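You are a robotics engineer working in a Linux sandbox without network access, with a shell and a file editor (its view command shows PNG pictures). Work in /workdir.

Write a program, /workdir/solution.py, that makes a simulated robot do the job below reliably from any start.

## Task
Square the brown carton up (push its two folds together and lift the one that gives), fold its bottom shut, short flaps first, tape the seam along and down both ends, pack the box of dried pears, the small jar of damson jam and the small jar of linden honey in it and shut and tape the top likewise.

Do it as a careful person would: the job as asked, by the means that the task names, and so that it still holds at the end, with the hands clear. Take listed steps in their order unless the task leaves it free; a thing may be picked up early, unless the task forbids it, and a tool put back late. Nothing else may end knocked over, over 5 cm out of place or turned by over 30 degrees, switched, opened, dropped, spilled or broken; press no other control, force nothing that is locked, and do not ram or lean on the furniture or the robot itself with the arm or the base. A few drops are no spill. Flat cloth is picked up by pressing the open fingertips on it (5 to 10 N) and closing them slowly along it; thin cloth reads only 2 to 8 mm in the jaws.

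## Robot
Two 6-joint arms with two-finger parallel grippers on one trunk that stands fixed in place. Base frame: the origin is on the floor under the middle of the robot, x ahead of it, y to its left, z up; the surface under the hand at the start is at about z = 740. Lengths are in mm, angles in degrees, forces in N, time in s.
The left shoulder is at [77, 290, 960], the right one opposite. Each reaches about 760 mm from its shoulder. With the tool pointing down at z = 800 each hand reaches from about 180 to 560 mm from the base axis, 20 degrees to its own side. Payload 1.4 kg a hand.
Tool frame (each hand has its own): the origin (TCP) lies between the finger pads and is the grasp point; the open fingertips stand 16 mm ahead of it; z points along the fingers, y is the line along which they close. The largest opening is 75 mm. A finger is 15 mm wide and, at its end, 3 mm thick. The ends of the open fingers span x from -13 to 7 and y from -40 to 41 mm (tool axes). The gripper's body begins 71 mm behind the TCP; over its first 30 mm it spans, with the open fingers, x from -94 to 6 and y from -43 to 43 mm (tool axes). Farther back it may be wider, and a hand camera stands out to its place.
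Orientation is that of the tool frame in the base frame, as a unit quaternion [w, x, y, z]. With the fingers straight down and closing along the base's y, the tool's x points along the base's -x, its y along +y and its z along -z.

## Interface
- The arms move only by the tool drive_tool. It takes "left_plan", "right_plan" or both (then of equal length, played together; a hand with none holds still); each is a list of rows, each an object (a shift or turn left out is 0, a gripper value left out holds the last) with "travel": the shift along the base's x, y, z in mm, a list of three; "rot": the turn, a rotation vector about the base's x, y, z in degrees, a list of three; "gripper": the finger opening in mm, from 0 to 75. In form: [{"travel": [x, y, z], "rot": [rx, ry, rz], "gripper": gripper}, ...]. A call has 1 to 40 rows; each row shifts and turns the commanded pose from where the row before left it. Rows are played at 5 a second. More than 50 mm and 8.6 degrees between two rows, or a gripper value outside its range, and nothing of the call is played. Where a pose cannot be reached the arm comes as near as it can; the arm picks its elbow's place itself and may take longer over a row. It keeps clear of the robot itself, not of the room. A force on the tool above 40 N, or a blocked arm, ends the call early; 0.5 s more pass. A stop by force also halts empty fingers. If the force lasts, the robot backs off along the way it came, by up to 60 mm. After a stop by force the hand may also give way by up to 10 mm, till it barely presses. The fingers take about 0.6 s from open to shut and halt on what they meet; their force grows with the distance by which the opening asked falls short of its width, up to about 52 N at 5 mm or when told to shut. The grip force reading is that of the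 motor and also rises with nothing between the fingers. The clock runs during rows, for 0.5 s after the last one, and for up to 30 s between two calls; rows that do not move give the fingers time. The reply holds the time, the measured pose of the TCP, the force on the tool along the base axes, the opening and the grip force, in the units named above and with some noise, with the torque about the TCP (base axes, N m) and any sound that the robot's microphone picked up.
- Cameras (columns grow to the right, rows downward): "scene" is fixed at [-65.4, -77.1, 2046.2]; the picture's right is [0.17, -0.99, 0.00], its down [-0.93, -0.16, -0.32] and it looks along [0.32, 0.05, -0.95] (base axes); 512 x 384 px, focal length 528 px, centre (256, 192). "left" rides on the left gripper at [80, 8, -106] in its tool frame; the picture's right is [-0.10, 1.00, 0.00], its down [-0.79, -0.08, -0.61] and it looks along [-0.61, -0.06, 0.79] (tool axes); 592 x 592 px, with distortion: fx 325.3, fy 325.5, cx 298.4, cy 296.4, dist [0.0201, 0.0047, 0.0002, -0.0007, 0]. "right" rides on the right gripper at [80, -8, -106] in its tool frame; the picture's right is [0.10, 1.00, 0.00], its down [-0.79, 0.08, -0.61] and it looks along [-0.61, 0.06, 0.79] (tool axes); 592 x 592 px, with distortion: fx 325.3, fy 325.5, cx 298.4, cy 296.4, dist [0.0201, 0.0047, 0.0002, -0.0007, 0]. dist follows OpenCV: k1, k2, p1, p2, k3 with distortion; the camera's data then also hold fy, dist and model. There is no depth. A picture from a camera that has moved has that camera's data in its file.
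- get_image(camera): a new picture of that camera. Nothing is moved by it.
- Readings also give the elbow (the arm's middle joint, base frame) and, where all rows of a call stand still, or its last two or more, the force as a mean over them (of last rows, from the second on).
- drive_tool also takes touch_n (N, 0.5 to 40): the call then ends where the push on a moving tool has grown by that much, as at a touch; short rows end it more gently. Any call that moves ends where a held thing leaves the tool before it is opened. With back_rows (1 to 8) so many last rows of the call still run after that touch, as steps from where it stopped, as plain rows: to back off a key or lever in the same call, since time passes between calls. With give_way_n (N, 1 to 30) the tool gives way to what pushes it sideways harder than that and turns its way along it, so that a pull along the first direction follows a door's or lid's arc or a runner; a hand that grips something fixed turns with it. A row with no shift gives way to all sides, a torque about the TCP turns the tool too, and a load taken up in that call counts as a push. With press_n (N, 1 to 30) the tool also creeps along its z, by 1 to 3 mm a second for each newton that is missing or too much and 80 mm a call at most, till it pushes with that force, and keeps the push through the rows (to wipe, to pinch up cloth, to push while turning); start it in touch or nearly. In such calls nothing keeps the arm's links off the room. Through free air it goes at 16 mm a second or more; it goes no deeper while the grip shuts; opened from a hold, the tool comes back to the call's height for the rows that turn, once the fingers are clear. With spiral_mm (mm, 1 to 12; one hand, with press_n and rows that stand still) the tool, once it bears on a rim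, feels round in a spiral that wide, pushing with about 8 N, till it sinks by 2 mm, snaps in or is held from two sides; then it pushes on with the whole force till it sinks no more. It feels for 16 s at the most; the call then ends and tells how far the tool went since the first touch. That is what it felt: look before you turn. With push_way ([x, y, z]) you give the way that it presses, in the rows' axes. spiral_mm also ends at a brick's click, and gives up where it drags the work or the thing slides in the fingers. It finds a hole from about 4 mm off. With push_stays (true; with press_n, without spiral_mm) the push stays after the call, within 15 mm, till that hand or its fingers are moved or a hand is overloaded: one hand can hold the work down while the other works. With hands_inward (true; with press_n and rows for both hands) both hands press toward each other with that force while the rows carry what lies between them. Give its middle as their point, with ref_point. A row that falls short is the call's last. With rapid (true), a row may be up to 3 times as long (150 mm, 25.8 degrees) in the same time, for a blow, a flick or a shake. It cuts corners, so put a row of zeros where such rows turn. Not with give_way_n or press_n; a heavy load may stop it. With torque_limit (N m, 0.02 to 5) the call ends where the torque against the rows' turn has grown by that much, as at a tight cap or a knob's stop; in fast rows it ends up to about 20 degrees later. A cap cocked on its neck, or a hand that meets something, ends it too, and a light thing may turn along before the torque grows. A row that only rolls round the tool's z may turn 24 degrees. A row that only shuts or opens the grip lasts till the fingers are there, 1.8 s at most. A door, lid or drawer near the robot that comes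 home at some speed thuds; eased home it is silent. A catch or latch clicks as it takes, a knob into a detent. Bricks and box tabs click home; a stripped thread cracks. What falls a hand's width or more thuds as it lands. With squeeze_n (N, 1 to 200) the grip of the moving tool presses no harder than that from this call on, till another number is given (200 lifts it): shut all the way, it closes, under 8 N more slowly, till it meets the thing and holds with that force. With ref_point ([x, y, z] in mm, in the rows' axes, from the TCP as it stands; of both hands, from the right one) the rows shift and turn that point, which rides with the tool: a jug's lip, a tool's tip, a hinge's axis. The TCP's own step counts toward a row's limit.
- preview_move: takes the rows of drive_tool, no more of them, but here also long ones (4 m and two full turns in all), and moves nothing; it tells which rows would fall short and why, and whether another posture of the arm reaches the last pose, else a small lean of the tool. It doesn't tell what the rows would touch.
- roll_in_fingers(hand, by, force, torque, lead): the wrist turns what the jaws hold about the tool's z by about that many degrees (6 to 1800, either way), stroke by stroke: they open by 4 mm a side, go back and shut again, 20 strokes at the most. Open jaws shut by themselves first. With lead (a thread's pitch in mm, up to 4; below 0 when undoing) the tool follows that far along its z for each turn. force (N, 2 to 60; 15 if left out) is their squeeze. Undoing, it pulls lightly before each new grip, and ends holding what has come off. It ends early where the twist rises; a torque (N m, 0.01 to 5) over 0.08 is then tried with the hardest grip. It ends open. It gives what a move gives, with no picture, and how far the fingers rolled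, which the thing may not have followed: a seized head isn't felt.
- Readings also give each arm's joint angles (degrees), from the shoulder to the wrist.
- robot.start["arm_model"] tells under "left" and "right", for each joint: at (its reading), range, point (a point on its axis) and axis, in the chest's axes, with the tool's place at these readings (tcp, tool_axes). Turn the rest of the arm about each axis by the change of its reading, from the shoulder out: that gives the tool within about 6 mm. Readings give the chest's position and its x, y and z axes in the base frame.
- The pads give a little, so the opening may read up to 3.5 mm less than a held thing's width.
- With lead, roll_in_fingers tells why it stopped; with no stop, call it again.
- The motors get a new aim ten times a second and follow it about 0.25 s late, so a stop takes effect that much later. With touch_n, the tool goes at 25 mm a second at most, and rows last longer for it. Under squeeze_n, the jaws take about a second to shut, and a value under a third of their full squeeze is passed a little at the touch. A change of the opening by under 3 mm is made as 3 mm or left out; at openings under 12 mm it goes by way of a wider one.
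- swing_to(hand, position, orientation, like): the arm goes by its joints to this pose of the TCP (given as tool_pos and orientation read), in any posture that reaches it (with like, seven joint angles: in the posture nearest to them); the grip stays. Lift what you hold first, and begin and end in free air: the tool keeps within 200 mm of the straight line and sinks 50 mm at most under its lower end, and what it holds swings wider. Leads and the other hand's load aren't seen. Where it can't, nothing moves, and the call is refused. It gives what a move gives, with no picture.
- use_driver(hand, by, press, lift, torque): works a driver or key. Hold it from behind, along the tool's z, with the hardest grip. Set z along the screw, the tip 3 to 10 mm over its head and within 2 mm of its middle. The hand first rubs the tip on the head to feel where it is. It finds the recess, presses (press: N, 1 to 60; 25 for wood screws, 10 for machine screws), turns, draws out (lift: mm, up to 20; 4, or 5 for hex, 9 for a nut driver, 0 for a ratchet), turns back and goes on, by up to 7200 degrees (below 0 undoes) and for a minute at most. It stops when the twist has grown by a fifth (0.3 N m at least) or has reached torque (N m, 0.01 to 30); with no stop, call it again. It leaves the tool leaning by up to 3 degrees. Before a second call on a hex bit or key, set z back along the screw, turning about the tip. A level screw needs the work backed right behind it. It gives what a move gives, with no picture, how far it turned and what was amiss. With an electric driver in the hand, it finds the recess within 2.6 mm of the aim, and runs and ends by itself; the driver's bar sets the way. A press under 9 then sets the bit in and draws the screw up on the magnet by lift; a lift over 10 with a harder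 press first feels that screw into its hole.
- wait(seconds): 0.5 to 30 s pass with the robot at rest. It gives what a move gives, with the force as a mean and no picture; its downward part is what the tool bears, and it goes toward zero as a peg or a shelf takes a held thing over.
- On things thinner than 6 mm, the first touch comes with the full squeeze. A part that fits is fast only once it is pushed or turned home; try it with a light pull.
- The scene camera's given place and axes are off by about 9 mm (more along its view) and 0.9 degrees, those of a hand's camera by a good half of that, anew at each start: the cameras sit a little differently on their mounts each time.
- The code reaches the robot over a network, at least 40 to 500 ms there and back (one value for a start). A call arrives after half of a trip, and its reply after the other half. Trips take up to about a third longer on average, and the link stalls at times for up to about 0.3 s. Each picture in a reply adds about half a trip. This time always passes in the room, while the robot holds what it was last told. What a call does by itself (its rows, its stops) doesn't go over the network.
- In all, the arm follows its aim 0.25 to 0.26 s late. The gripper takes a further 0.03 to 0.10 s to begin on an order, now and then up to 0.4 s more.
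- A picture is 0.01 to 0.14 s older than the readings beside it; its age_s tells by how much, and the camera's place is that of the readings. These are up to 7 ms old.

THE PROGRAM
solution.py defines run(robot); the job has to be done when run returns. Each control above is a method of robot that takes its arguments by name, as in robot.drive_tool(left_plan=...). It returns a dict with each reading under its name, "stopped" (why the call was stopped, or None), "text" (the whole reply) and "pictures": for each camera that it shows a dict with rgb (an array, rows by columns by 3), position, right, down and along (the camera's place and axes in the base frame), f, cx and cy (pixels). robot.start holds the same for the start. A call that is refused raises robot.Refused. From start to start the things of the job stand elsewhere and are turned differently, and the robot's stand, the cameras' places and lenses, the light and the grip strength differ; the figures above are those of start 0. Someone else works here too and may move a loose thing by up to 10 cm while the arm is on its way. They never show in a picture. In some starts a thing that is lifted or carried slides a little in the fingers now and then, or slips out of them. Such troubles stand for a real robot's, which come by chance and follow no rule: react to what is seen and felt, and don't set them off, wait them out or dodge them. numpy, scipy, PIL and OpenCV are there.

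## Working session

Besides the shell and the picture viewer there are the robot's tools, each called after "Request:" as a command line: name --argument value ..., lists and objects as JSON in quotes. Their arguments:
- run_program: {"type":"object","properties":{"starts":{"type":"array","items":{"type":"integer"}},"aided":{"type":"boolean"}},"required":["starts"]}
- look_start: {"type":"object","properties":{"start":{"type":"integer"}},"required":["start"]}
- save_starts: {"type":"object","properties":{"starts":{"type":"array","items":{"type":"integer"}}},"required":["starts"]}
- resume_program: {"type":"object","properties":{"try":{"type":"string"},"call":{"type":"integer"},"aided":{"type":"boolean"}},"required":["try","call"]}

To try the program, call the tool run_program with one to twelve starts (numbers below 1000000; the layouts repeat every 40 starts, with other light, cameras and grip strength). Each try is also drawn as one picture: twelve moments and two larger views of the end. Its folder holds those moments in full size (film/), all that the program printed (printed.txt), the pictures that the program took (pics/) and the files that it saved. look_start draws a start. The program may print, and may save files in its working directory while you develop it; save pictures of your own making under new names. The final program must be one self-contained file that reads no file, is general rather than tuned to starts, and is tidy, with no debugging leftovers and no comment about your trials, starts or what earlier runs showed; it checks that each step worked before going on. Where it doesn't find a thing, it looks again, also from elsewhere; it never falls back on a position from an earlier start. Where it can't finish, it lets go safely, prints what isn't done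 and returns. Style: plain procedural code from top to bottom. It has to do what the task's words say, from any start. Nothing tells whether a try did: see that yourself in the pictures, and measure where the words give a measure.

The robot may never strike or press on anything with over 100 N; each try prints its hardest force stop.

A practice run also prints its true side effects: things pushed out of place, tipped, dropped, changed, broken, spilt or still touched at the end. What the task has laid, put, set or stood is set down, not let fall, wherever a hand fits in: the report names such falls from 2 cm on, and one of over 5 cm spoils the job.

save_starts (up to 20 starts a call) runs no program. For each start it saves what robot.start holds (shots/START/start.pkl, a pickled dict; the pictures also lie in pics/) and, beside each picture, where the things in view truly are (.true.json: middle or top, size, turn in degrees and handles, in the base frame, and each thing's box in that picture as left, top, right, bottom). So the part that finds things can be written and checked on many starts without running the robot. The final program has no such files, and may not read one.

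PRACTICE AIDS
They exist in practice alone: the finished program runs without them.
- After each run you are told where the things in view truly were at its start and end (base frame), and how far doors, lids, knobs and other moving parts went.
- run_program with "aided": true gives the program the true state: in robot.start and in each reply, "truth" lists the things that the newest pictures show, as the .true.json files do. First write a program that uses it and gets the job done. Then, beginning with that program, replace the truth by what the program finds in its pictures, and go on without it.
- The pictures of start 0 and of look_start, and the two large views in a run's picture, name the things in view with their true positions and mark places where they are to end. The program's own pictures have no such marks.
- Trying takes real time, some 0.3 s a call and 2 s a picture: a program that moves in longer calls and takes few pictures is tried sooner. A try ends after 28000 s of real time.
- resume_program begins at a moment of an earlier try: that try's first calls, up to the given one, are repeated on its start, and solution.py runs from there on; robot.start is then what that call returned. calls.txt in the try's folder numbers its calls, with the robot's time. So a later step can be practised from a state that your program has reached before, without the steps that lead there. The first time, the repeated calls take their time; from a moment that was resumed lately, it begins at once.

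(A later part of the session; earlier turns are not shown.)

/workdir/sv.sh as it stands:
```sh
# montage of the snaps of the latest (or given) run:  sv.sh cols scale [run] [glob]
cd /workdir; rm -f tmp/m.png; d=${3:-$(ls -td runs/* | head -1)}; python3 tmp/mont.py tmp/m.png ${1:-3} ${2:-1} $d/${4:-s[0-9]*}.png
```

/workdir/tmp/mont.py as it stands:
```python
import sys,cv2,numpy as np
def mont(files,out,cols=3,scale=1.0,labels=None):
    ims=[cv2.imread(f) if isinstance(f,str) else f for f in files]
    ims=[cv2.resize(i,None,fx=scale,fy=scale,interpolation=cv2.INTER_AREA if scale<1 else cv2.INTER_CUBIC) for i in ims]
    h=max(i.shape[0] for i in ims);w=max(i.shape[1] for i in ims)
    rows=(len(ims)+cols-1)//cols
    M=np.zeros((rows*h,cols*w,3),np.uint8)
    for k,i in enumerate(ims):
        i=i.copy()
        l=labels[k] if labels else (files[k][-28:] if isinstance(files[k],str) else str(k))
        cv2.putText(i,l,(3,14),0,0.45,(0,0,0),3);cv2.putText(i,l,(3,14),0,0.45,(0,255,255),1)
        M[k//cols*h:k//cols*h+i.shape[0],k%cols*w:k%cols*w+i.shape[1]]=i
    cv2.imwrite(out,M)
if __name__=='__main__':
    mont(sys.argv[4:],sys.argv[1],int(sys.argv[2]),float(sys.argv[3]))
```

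Request:
resume_program --try "014_start1" --call 93 --aided true

```text
start 1: the program ran to its end; ended at 233 s after 34 calls; force stops 0; side effects: parcel gun is still touched; picture: runs/015_start1/film.png
truly, at the start (base frame, mm): brown carton middle [446.0, -31.0, 742.0], turned -75.0 degrees; box of dried pears middle [648.0, 197.0, 770.0], turned -98.0 degrees; brown carton inside top [403.0, -43.0, 813.0], turned -75.0 degrees; small jar of damson jam middle [620.0, 29.0, 776.0], turned 70.0 degrees; small jar of linden honey middle [533.0, 219.0, 776.0], turned -125.0 degrees; brown carton front bottom flap middle [363.0, -54.0, 742.0], turned to 0.0 degrees (shut 90.0, open 0.0); brown carton left bottom flap middle [359.0, -24.0, 748.0], turned to 0.0 degrees (shut 90.0, open 0.0); brown carton back bottom flap middle [399.0, -189.0, 751.0], turned to 0.0 degrees (shut 90.0, open 0.0); brown carton left wall middle [438.0, -2.0, 748.0], turned to 2.0 degrees (shut 90.0, open 0.0); brown carton right bottom flap middle [411.0, -217.0, 744.0], turned to -0.0 degrees (shut 90.0, open 0.0); brown carton back wall middle [482.0, -167.0, 751.0], turned to 178.0 degrees (shut 90.0, open 0.0); brown carton right wall middle [490.0, -196.0, 744.0], turned to 2.0 degrees (shut 90.0, open 0.0); brown carton left top flap middle [518.0, 19.0, 748.0], turned to 0.0 degrees (shut 90.0, open 0.0); brown carton front top flap middle [529.0, -9.0, 742.0], turned to 0.0 degrees (shut 90.0, open 0.0); brown carton back top flap middle [566.0, -144.0, 751.0], turned to 0.0 degrees (shut 90.0, open 0.0); brown carton right top flap middle [570.0, -174.0, 744.0], turned to -0.0 degrees (shut 90.0, open 0.0)
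truly, at the end (base frame, mm): brown carton middle [431.0, -13.0, 742.0], turned -80.0 degrees; box of dried pears middle [648.0, 197.0, 770.0], turned -98.0 degrees; small jar of damson jam middle [620.0, 29.0, 776.0], turned 70.0 degrees; small jar of linden honey middle [543.0, 214.0, 776.0], turned -122.0 degrees; red tape gun middle [389.0, -303.0, 930.0], turned 1.0 degrees; brown carton back wall middle [433.0, -24.0, 885.0], turned to 94.6 degrees (shut 90.0, open 0.0); brown carton back top flap middle [518.0, -8.0, 885.0], turned to -0.4 degrees (shut 90.0, open 0.0); brown carton left wall middle [414.0, 82.0, 814.0], turned to 85.4 degrees (shut 90.0, open 0.0); brown carton back bottom flap middle [352.0, -39.0, 870.0], turned to 25.7 degrees (shut 90.0, open 0.0); brown carton left top flap middle [495.0, 96.0, 814.0], turned to 1.2 degrees (shut 90.0, open 0.0); brown carton left bottom flap middle [333.0, 67.0, 814.0], turned to 0.0 degrees (shut 90.0, open 0.0); brown carton right bottom flap middle [369.0, -134.0, 813.0], turned to -0.5 degrees (shut 90.0, open 0.0); brown carton right wall middle [450.0, -119.0, 813.0], turned to 85.4 degrees (shut 90.0, open 0.0); brown carton right top flap middle [531.0, -104.0, 813.0], turned to 0.0 degrees (shut 90.0, open 0.0); brown carton front bottom flap middle [346.0, -28.0, 742.0], turned to 0.9 degrees (shut 90.0, open 0.0)
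truly, parts that move: brown carton front bottom flap turns from 90 (shut) to 0 (open) degrees: 0 at the start, 0 to 0.9 on the way, 0.9 at the end; brown carton left bottom flap turns from 90 (shut) to 0 (open) degrees: 0 at the start, 0 to 0 on the way, 0 at the end; brown carton back bottom flap turns from 90 (shut) to 0 (open) degrees: 0 at the start, 0 to 51.6 on the way, 25.7 at the end; brown carton left wall turns from 90 (shut) to 0 (open) degrees: 2 at the start, 2 to 133 on the way, 85.4 at the end; brown carton right bottom flap turns from 90 (shut) to 0 (open) degrees: -0 at the start, -0.5 to -0 on the way, -0.5 at the end; brown carton back wall turns from 90 (shut) to 0 (open) degrees: 178 at the start, 47 to 178 on the way, 94.6 at the end; brown carton right wall turns from 90 (shut) to 0 (open) degrees: 2 at the start, 2 to 133 on the way, 85.4 at the end; brown carton left top flap turns from 90 (shut) to 0 (open) degrees: 0 at the start, 0 to 3.2 on the way, 1.2 at the end
14.] F[-5. -4.  7.] g0 C[431, -13, 742] y-80 t0 Kb50 fb0 lb0 rb0 Kt0 lt1 rt0 Kw94 lw86 rw86
101 flap C[431, -13, 742] y-80 t0 Kb51 fb0 lb0 rb0 Kt0 lt1 rt0 Kw93 lw86 rw86
60 r p[325. -73. 864.] e[7. 1. 9.] F[ 2.  2. -0.] g0 C[431, -13, 742] y-80 t0 Kb33 fb0 lb0 rb0 Kt0 lt1 rt0 Kw94 lw85 rw85
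30 r p[304. -73. 878.] e[1. 2. 1.] F[ 0. -1. -3.] g0 C[431, -13, 742] y-80 t0 Kb25 fb0 lb0 rb0 Kt0 lt1 rt0 Kw94 lw85 rw85
0 r p[302. -73. 903.] e[2. 1. 1.] F[ 2. -1. -3.] g0 C[431, -13, 742] y-80 t0 Kb25 fb0 lb0 rb0 Kt0 lt1 rt0 Kw94 lw85 rw85
r p[ 482. -582.  812.] e[-3.  2. -2.] F[ 0. -0.  1.] g50
107 pre C[431, -13, 742] y-80 t0 Kb25 fb0 lb0 rb0 Kt0 ft0 lt1 rt0 Kw94 lw85 rw85
r p[ 496. -580.  763.] e[-2. -4.  1.] F[-1.  1.  1.] g50
r p[ 500. -580.  763.] e[ 1. -4.  2.] F[-2.  0.  4.] g22
110 grip C[431, -13, 742] y-80 t0 Kb25 fb0 lb0 rb0 Kt0 ft0 lt1 rt0 Kw94 lw85 rw85
r p[ 488. -577.  851.] e[-10.  -1. -32.] F[-4.  2. -5.] g22 [-0.24, 0.24, 0.02] {'name': 'red tape gun', 'centre': [537.0, -532.0, 852.0], 'size': [307.0, 125.0, 58.0], 'yaw': 27.0, 'tilt': 5, 'foot_top_z': [809.0, 895.0], 'handles': [[462.0, -591.0, 857.0]]}
112 lift C[431, -13, 742] y-80 t0 Kb25 fb0 lb0 rb0 Kt0 ft0 lt1 rt0 Kw94 lw85 rw85
MARK a call 112
r p[ 407. -297.  939.] e[ -9.  -3. -26.] F[ 3. -4. -6.] g22 [-0.05, 0.37, 0.02] {'name': 'red tape gun', 'centre': [462.0, -308.0, 898.0], 'size': [307.0, 125.0, 58.0], 'yaw': -1.0, 'tilt': 87, 'foot_top_z': [738.0, 1058.0], 'handles': [[390.0, -307.0, 960.0]]}
115 up C[431, -13, 742] y-80 t0 Kb25 fb0 lb0 rb0 Kt0 ft0 lt1 rt0 Kw94 lw85 rw85
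MARK b call 115
770 [ 538.3 -303.9  769.4] r p[ 416. -295.  935.] e[ 0. -1.  1.] F[-1. -1. -4.] g22
760 [ 541.7 -303.9  763.5] r p[ 418. -295.  928.] e[ 2. -1.  4.] F[ 0. -0. -3.] g22
750 [ 548.  -302.   763.6] r p[ 420. -295.  925.] e[ 4. -1. 11.] F[-0. -1.  0.] g22
740 [ 555.3 -300.2  763.8] r p[ 423. -295.  922.] e[ 8. -1. 18.] F[-1. -1.  1.] g22
725 [ 566.9 -298.7  763.1] r p[ 428. -296.  915.] e[12. -2. 26.] F[-0.  1.  3.] g22
520 [ 558.3 -298.9  764.3] r p[ 411. -295.  909.] e[16. -1. 19.] F[ 2. -2. -1.] g22
490 [ 531.7 -301.8  764. ] r p[ 384. -296.  907.] e[18. -2. 18.] F[ 2. -2. -0.] g22
450 [ 494.8 -309.1  763.8] r p[ 345. -298.  905.] e[19. -4. 16.] F[ 3. -2. -0.] g22
124 roll C[431, -13, 742] y-80 t0 Kb25 fb0 lb0 rb0 Kt0 ft0 lt1 rt0 Kw94 lw85 rw85
450 [ 463.9 -303.2  807.1] r p[ 331. -294.  964.] e[ 5. -0.  0.] F[ 1.  1. -6.] g22
127 off C[431, -13, 742] y-80 t0 Kb25 fb0 lb0 rb0 Kt0 lt1 rt0 Kw94 lw85 rw85
```

```bash
cd /workdir; ./sv.sh 4 0.7
```

```text
(no output)
```

View /workdir/tmp/m.png

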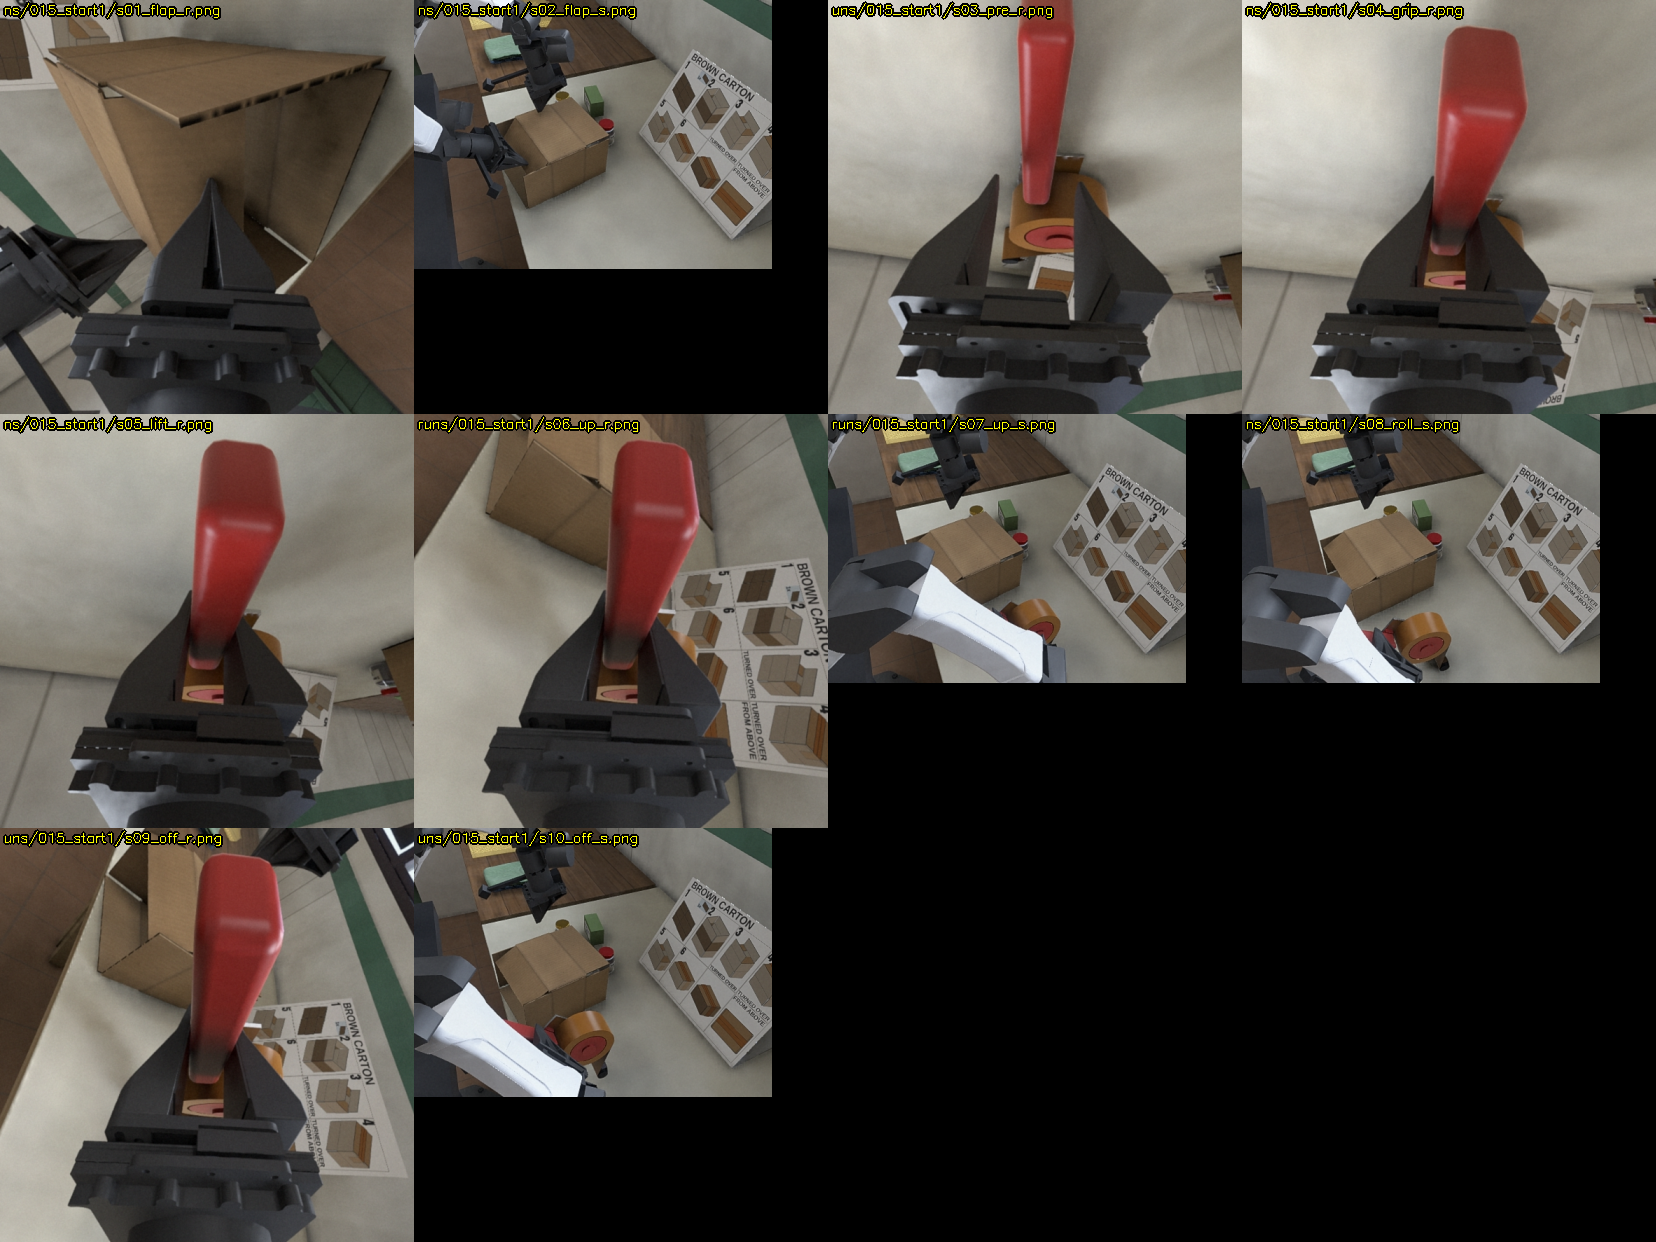

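```bash
cd /workdir && cat mk.sh sv.sh && cat dev/kin.py && cat dev/move.py && cat dev/dbg.py
```

```text
cd /workdir; cat dev/kin.py dev/move.py dev/dbg.py "$@" > solution.py; python3 dev/dry.py
# montage of the snaps of the latest (or given) run:  sv.sh cols scale [run] [glob]
cd /workdir; rm -f tmp/m.png; d=${3:-$(ls -td runs/* | head -1)}; python3 tmp/mont.py tmp/m.png ${1:-3} ${2:-1} $d/${4:-s[0-9]*}.png
import numpy as np
import cv2
from scipy.spatial.transform import Rotation as Rot

UP = np.array([0.0, 0.0, 1.0])
SIDE = {"left": 1.0, "right": -1.0}
JOINT_LOW = np.array([-148.0, -88.0, 2.0, -88.0, 2.0, -118.0])
JOINT_HIGH = np.array([173.0, 118.0, 175.0, 88.0, 178.0, 118.0])


def vec(*a):
    return np.array(a, float)


def unit(v):
    v = np.asarray(v, float)
    return v / np.linalg.norm(v)


def turn(axis, deg):
    return Rot.from_rotvec(unit(axis) * np.radians(deg)).as_matrix()


def frame(z, x):
    """Tool axes with z as given and x as near as possible to the given x."""
    z = unit(z)
    x = unit(np.asarray(x, float) - z * np.dot(x, z))
    return np.column_stack([x, np.cross(z, x), z])


def joints_for(hand, p, R):
    """Joint angles for a tool pose; the elbow's angle is below 14 where the pose is out of reach."""
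    s = SIDE[hand]
    w = p - R @ vec(44, 0, 166.25) - vec(60, 300 * s, 960)
    a = np.arctan2(w[1], w[0])
    local = turn(UP, -np.degrees(a)) @ R
    z = local[:, 2]
    yaw = np.arcsin(np.clip(z[1], -1, 1))
    pitch = np.arctan2(-z[2], z[0])
    r = np.hypot(w[0], w[1]) - 20 - 74 * np.cos(pitch)
    h = w[2] + 74 * np.sin(pitch)
    d = np.hypot(r, h)
    bend = np.arccos(np.clip((d * d - 264 ** 2 - 252.24 ** 2) / (2 * 264 * 252.24), -1, 1))
    q2 = 90 - np.degrees(np.arctan2(h, r) + np.arctan2(252.24 * np.sin(bend), 264 + 252.24 * np.cos(bend)))
    q3 = np.degrees(bend) + 13.76
    q4 = np.degrees(pitch) - q2 - q3 + 90
    y = turn(UP, -np.degrees(yaw)) @ turn((0, 1, 0), -np.degrees(pitch)) @ local[:, 1]
    roll = np.degrees(np.arctan2(y[2], y[1]))
    return vec(-s * np.degrees(a), q2, q3 - max(0.0, d - 516.24), q4, 90 + s * np.degrees(yaw), -s * roll)


def pose_for(hand, q):
    """Tool pose at these joint angles."""
    s = SIDE[hand]
    base = turn(UP, -s * q[0])
    upper = base @ turn((0, 1, 0), q[1])
    fore = upper @ turn((0, 1, 0), q[2] - 90)
    wrist = fore @ turn((0, 1, 0), q[3])
    R = wrist @ turn(UP, s * (q[4] - 90)) @ turn((1, 0, 0), -s * q[5]) @ turn((0, 1, 0), 90)
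    p = (vec(60, 300 * s, 960) + base @ vec(20, 0, 0) + upper @ vec(0, 0, 264) + fore @ vec(245, 0, 60)
         + wrist @ vec(74, 0, 0) + R @ vec(44, 0, 166.25))
    return p, R


LAG = np.array([0.35, 1.2, 0.85, 0.8, 0.8, 0.8])
STIFF = np.array([80.0, 80.0, 80.0, 10.0, 10.0, 10.0])
ARM = {"left": {}, "right": {}}


class Trouble(Exception):
    """A step did not work."""


def note(reply):
    for hand, arm in ARM.items():
        w, x, y, z = reply[hand + "_orientation"]
        arm["p"] = vec(*reply[hand + "_tool_pos"])
        arm["R"] = Rot.from_quat([x, y, z, w]).as_matrix()
        arm["q"] = np.delete(vec(*reply[hand + "_joint angles"]), 2)
        arm["gap"] = reply[hand + "_opening"]
        arm["force"] = vec(*reply[hand + "_wrist_force"])


def reset_aim(hand):
    arm = ARM[hand]
    arm["aim"] = (arm["p"], arm["R"])
    arm["goal"] = at(arm["p"], arm["R"])
    arm["way"] = np.zeros(6)
    arm["bias"] = np.zeros(6)


def at(p, R, grip=None, push=(0, 0, 0), spot=(0, 0, 0)):
    """A waypoint: the tool's point `spot` is at p and exerts the force `push`."""
    spot = np.asarray(spot, float)
    return {"p": np.asarray(p, float) - R @ spot, "R": R, "grip": grip, "push": np.asarray(push, float), "spot": spot}


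def between(a, b, t):
    R = Rot.from_rotvec(t * Rot.from_matrix(b["R"] @ a["R"].T).as_rotvec()).as_matrix() @ a["R"]
    spot = b["spot"]
    p = (1 - t) * (a["p"] + a["R"] @ spot) + t * (b["p"] + b["R"] @ spot)
    return at(p, R, b["grip"], (1 - t) * a["push"] + t * b["push"], spot)


def levers(hand, q, spot):
    """How far the tool's point moves, in mm for a degree of each joint."""
    poses = [pose_for(hand, q + d) for d in np.vstack([np.zeros(6), 0.01 * np.eye(6)])]
    points = np.array([p + R @ spot for p, R in poses])
    return (points[1:] - points[0]) / 0.01


def wind_up(hand, q, w):
    """How far the soft joints have to be led for the waypoint's push."""
    if not w["push"].any():
        return np.zeros(6)
    return np.degrees(np.degrees(levers(hand, q, w["spot"]) @ w["push"] / 1000) / STIFF)


def go(robot, left=None, right=None, speed=150, spin=30, free=False):
    """Play the waypoints of one or both hands, leading each joint by its friction's lag."""
    paths = {h: [w] if isinstance(w, dict) else list(w) for h, w in (("left", left), ("right", right)) if w is not None}
    count = max(len(p) for p in paths.values())
    paths = {h: [ARM[h]["goal"]] + p + p[-1:] * (count - len(p)) for h, p in paths.items()}
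    steps = {h: [] for h in paths}
    for k in range(count):
        n = 1
        for path in paths.values():
            a, b = path[k], path[k + 1]
            angle = np.degrees(Rot.from_matrix(b["R"] @ a["R"].T).magnitude())
            n = max(n, np.linalg.norm(b["p"] - a["p"]) * 5 / speed, angle * 5 / spin, np.linalg.norm(b["push"] - a["push"]) / 2)
        n = int(np.ceil(n - 1e-6))
        for h, path in paths.items():
            steps[h] += [between(path[k], path[k + 1], (i + 1) / n) for i in range(n)]
    aims, moved = {}, {}
    for h in paths:
        arm = ARM[h]
        last = joints_for(h, arm["goal"]["p"], arm["goal"]["R"])
        aims[h], run_on, way = [arm["aim"]], np.zeros(6), arm["way"]
        for w in steps[h]:
            q = joints_for(h, w["p"], w["R"])
            if np.any(q < JOINT_LOW + vec(0, 0, 14, -1, 0, 0)) or np.any(q > JOINT_HIGH + 1):
                raise Trouble("the %s hand cannot reach %s (joints %s)" % (h, w["p"].round(), q.round()))
            way = np.clip(way + (q - last) / 0.15, -1, 1)
            run_on = np.where((q - last) * run_on < 0, 0, run_on) + q - last
            led = q + LAG * way + arm["bias"] + wind_up(h, q, w)
            aims[h].append(pose_for(h, np.clip(led, JOINT_LOW + vec(1, 1, 18, 1, 1, 1), JOINT_HIGH - 1)))
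            last = q
        moved[h] = (way, np.abs(run_on) > 1, last)
    plans = {h: [] for h in paths}
    for i in range(len(steps[h])):
        shifts = {h: a[i + 1][0] - a[i][0] for h, a in aims.items()}
        turns = {h: np.degrees(Rot.from_matrix(a[i + 1][1] @ a[i][1].T).as_rotvec()) for h, a in aims.items()}
        n = 1 + int(max(max(np.linalg.norm(shifts[h]) / 49, np.linalg.norm(turns[h]) / 8.5) for h in paths))
        for h in paths:
            row = {"travel": (shifts[h] / n).tolist(), "rot": (turns[h] / n).tolist()}
            if steps[h][i]["grip"] is not None:
                row["gripper"] = float(steps[h][i]["grip"])
            plans[h] += [row] * n
    for i in range(0, len(plans[h]), 40):
        reply = robot.drive_tool(**{h + "_plan": rows[i:i + 40] for h, rows in plans.items()})
        note(reply)
        if reply["stopped"]:
            for h in paths:
                reset_aim(h)
            raise Trouble("a move was stopped: %s" % reply["stopped"])
    for h, (way, ran, q) in moved.items():
        arm = ARM[h]
        arm.update(aim=aims[h][-1], goal=dict(paths[h][-1], grip=None), way=way)
        if free:
            arm["bias"] = arm["bias"] + np.where(ran, 0.8 * (q - arm["q"]), 0)
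    return reply


def grip(robot, hand, opening, squeeze=200):
    note(robot.drive_tool(**{hand + "_plan": [{"gripper": float(opening)}] * 3}, squeeze_n=squeeze))
    return ARM[hand]["gap"]


import os,time,pickle,sys,traceback
np.set_printoptions(precision=1,suppress=True,linewidth=170)
TR={};DRY=False;TIP=vec(0,0,16);X=vec(1,0,0);Y=vec(0,1,0)
class Spy:
    def __init__(s,robot):
        s.r=robot;s.start=robot.start;s.Refused=robot.Refused;s.n=0;s.last=robot.start;s.log=[];s.k=0
        s.upd(robot.start)
    def upd(s,r):
        if 'truth' in r:
            for t in TR.values(): t['old']=True
            for t in r['truth']: TR[t['name'].replace('brown carton ','')]=t
    def __getattr__(s,name):
        def f(**kw):
            r=getattr(s.r,name)(**kw);s.n+=1;s.upd(r)
            if 'time_s' in r:
                s.last=r
                extra=[l for l in r['text'].split('\n') if not l.startswith(('left_','right_','chest','time_s','truth')) and 'joints allow' not in l]
                if extra: print('   !',s.n,' | '.join(extra)[:260])
            s.log.append((name,kw,{k:v for k,v in r.items() if k not in('pictures',)}))
            return r
        return f
def tr():
    o=[]
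    for n,t in TR.items():
        if t.get('old'): continue
        if n=='brown carton': o.insert(0,'C%s y%d t%s'%([int(x) for x in t['centre']],t['yaw'],t.get('tilt')))
        elif 'now' in t: o.append(''.join(w[0] for w in n.replace('back','K').split()[:2])+'%d'%t['now'])
    return ' '.join(sorted(o,key=lambda s:(s[0]!='C',s[1],s[0])))
def snap(robot,label,cams=('scene',)):
    for c in cams:
        g=robot.get_image(camera=c)
        robot.k+=1
        cv2.imwrite('s%02d_%s_%s.png'%(robot.k,label,c[0]),g['pictures'][c]['rgb'][:,:,::-1])
    print(robot.n,label,tr())
def st(h):
    a=ARM[h];return '%s p%s e%s F%s g%.0f'%(h[0],a['p'].round(),(a['p']-a['goal']['p']).round(),a['force'].round(),a['gap'])
def mark(robot,name,**kw):
    kw['TR']=TR;pickle.dump((ARM,kw,robot.n),open('mark_%s.pkl'%name,'wb'));print('MARK',name,'call',robot.n)
def restore(robot,path):
    a,kw,n=pickle.load(open('/workdir/runs/'+path,'rb'));ARM.update(a);robot.n=n;note(robot.start);TR.update(kw.pop('TR',{}));return kw
def run(robot):
    robot=Spy(robot)
    if 'time_s' in robot.start:
        note(robot.start)
        for h in ARM: reset_aim(h)
    try: main(robot)
    except Exception: print(' '.join('line %d'%f.lineno for f in traceback.extract_tb(sys.exc_info()[2])),repr(sys.exc_info()[1]))
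    pickle.dump(robot.log,open('log.pkl','wb'))
```

```bash
cd /workdir && ls dev tmp runs && cat dev/x2.py && cat dev/dry.py && cat tmp/util.py
```

```text
dev:
dbg.py
dry.py
kin.py
move.py
x0.py
x1.py
x2.py

runs:
003_start0
004_start0
005_start1
005_start24
006_start1
007_start1
008_start1
009_start1
010_start1
011_start1
012_start1
013_start1
014_start1
015_start1

tmp:
a.png
dry
kin0.py
m.png
mont.py
t1.py
t2.py
util.py
def main(robot):
    k=restore(robot,'014_start1/mark_a.pkl');A=k['A'];a=k['a'];b=np.cross(UP,a);B=A+200*a
    L=ARM['left']['goal']['R'];D=frame((0.2,0,-1),-X);D2=frame((0.75,0.3,-0.7),(0,-1,0))
    go(robot,left=[at(A-40*a+10*UP,L,spot=TIP),at(A-40*a+180*UP,L,spot=TIP),at((430,55,910),D,spot=TIP)],right=[at((420,-200,940),D),at((310,-70,910),D2,spot=TIP)],free=True)
    go(robot,left=at((430,55,888),D,spot=TIP,push=-2*UP));print(tr())
    F=lambda t:vec(361,-70,884)+turn(Y,-t)@vec(-50,0,8)
    for t in [0,30,60,90,60,30,0]:
        go(robot,right=at(F(t),D2,spot=TIP),speed=40);print(t,st('right'),tr())
        if t==90: snap(robot,'flap',('right','scene'))
    go(robot,right=at((330,-250,950),D,50),left=at((430,55,960),D))
    g=turn(UP,32);u,v,w=g.T;c=vec(541,-528,769)
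    G=frame(u*np.tan(np.radians(25))-w,-u);P=c-55*u-18*v
    go(robot,right=[at(P+100*UP,G,50,spot=TIP),at(P+30*UP-15*u,G,spot=TIP)],free=True);print(st('right'))
    snap(robot,'pre',('right',))
    go(robot,right=at(P-22*UP,G,spot=TIP),speed=40);print(st('right'))
    grip(robot,'right',0);print(st('right'))
    snap(robot,'grip',('right',))
    Rg=ARM['right']['R'].T@g;roller=ARM['right']['R'].T@(c+141.5*u-50.5*v-ARM['right']['p'])
    go(robot,right=at(P+100*UP,G,spot=TIP),speed=60);print(st('right'),robot.last['right_wrist_torque'],TR['red tape gun'])
    snap(robot,'lift',('right',))
    mark(robot,'a',Rg=Rg,roller=roller)
    U=lambda t:turn(Y,t)@turn(X,90)@Rg.T
    go(robot,right=at((540,-300,800),U(45),spot=roller),speed=100,spin=20,free=True);print(st('right'),robot.last['right_wrist_torque'],TR['red tape gun'])
    snap(robot,'up',('right','scene'))
    mark(robot,'b',Rg=Rg,roller=roller)
    def rp(): return ARM['right']['p']+ARM['right']['R']@roller
    for z in (770,760,750,740,725):
        go(robot,right=at((540,-300,z),U(45),spot=roller),speed=40);print(z,rp(),st('right'))
    for x in (520,490,450):
        go(robot,right=at((x,-300,z),U(45),spot=roller),speed=40);print(x,rp(),st('right'))
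    snap(robot,'roll',('scene',))
    go(robot,right=at((x,-300,800),U(45),spot=roller),speed=40);print(x,rp(),st('right'))
    snap(robot,'off',('right','scene'))
import sys,pickle,json,os,runpy,numpy as np
from scipy.spatial.transform import Rotation as Rot
os.makedirs('/workdir/tmp/dry',exist_ok=True);os.chdir('/workdir/tmp/dry')
S=int(os.environ.get('S',1))
G={'__name__':'sol'};exec(compile(open('/workdir/solution.py').read(),'solution.py','exec'),G)
G['DRY']=True
class Mock:
    class Refused(Exception):pass
    def __init__(s):
        s.start=pickle.load(open(f'/workdir/shots/{S}/start.pkl','rb'))
        s.start['truth']=sum([json.load(open(f'/workdir/shots/{S}/pics/000_{c}.true.json'))['things'] for c in('scene','left','right')],[])
        s.r=dict(s.start);s.lo={h:np.full(6,999.) for h in G['SIDE']};s.hi={h:np.full(6,-999.) for h in G['SIDE']};s.t=0
    def drive_tool(s,**kw):
        r=dict(s.r)
        for h in('left','right'):
            a=G['ARM'][h];p,R=a['aim'];rows=kw.get(h+'_plan',[])
            for row in rows:
                p=p+row.get('travel',[0,0,0]);R=Rot.from_rotvec(np.radians(row.get('rot',[0,0,0]))).as_matrix()@R
                if 'gripper' in row:r[h+'_opening']=row['gripper']
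                q=G['joints_for'](h,p,R);s.lo[h]=np.minimum(s.lo[h],q);s.hi[h]=np.maximum(s.hi[h],q)
            x,y,z,w=Rot.from_matrix(R).as_quat();r[h+'_tool_pos']=list(p);r[h+'_orientation']=[w,x,y,z]
            r[h+'_joint angles']=list(np.insert(G['joints_for'](h,p,R),2,0))
        s.t+=0.7+0.2*len(kw.get('left_plan',kw.get('right_plan')))
        r.pop('truth',None);s.r=r;return r
    def wait(s,**kw):return s.r
    def get_image(s,**kw):return {'pictures':s.start['pictures']}
m=Mock()
G['print']=lambda *a,**k: (print(*a) if 'line ' in str(a[0]) or os.environ.get('V') else None)
G['run'](m)
for h in m.lo:print('dry',h,m.lo[h].round(),m.hi[h].round(),'t=%d'%m.t)
import json,cv2,numpy as np,pickle,glob,sys
sys.path.insert(0,'/workdir/dev'); sys.path.insert(0,'/workdir/tmp')
from mont import mont
np.set_printoptions(precision=1,suppress=True,linewidth=160)
def loadpic(f):
    c=json.load(open(f.replace('.png','.json')))
    c={k:(np.array(v) if isinstance(v,list) else v) for k,v in c.items()}
    c['rgb']=cv2.imread(f)[:,:,::-1].copy();return c
def proj(c,P):
    P=np.asarray(P,float);d=P-c['position']
    z=d@c['along'];x=d@c['right']/z;y=d@c['down']/z
    if 'dist' in c:
        k1,k2,p1,p2,k3=c['dist'];r=x*x+y*y;g=1+k1*r+k2*r*r+k3*r**3
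        x,y=x*g+2*p1*x*y+p2*(r+2*x*x),y*g+p1*(r+2*y*y)+2*p2*x*y
    return np.stack([c['cx']+c['f']*x,c['cy']+c.get('fy',c['f'])*y],-1)
def rect(c,o,u,v,ur,vr,s=3,grid=10):
    a=np.arange(ur[0],ur[1],1/s);b=np.arange(vr[1],vr[0],-1/s)
    A,B=np.meshgrid(a,b);P=np.array(o)+A[...,None]*np.array(u)+B[...,None]*np.array(v)
    m=proj(c,P).astype(np.float32);im=cv2.remap(c['rgb'][:,:,::-1].copy(),m[...,0],m[...,1],cv2.INTER_CUBIC)
    if grid:
        ov=im.copy()
        for g in range(int(np.ceil(ur[0]/grid))*grid,ur[1],grid):
            x=int((g-ur[0])*s);cv2.line(ov,(x,0),(x,im.shape[0]),(255,255,0) if g%50 else (255,0,0),1)
            if g%50==0: cv2.putText(im,str(g),(x,12),0,0.45,(0,0,0),1);cv2.putText(ov,str(g),(x,12),0,0.45,(0,0,0),1)
        for g in range(int(np.ceil(vr[0]/grid))*grid,vr[1],grid):
            y=int((vr[1]-g)*s);cv2.line(ov,(0,y),(im.shape[1],y),(255,255,0) if g%50 else (255,0,0),1)
            if g%50==0: cv2.putText(im,str(g),(0,y),0,0.45,(0,0,0),1);cv2.putText(ov,str(g),(0,y),0,0.45,(0,0,0),1)
        im=cv2.addWeighted(im,0.7,ov,0.3,0)
    return im
```

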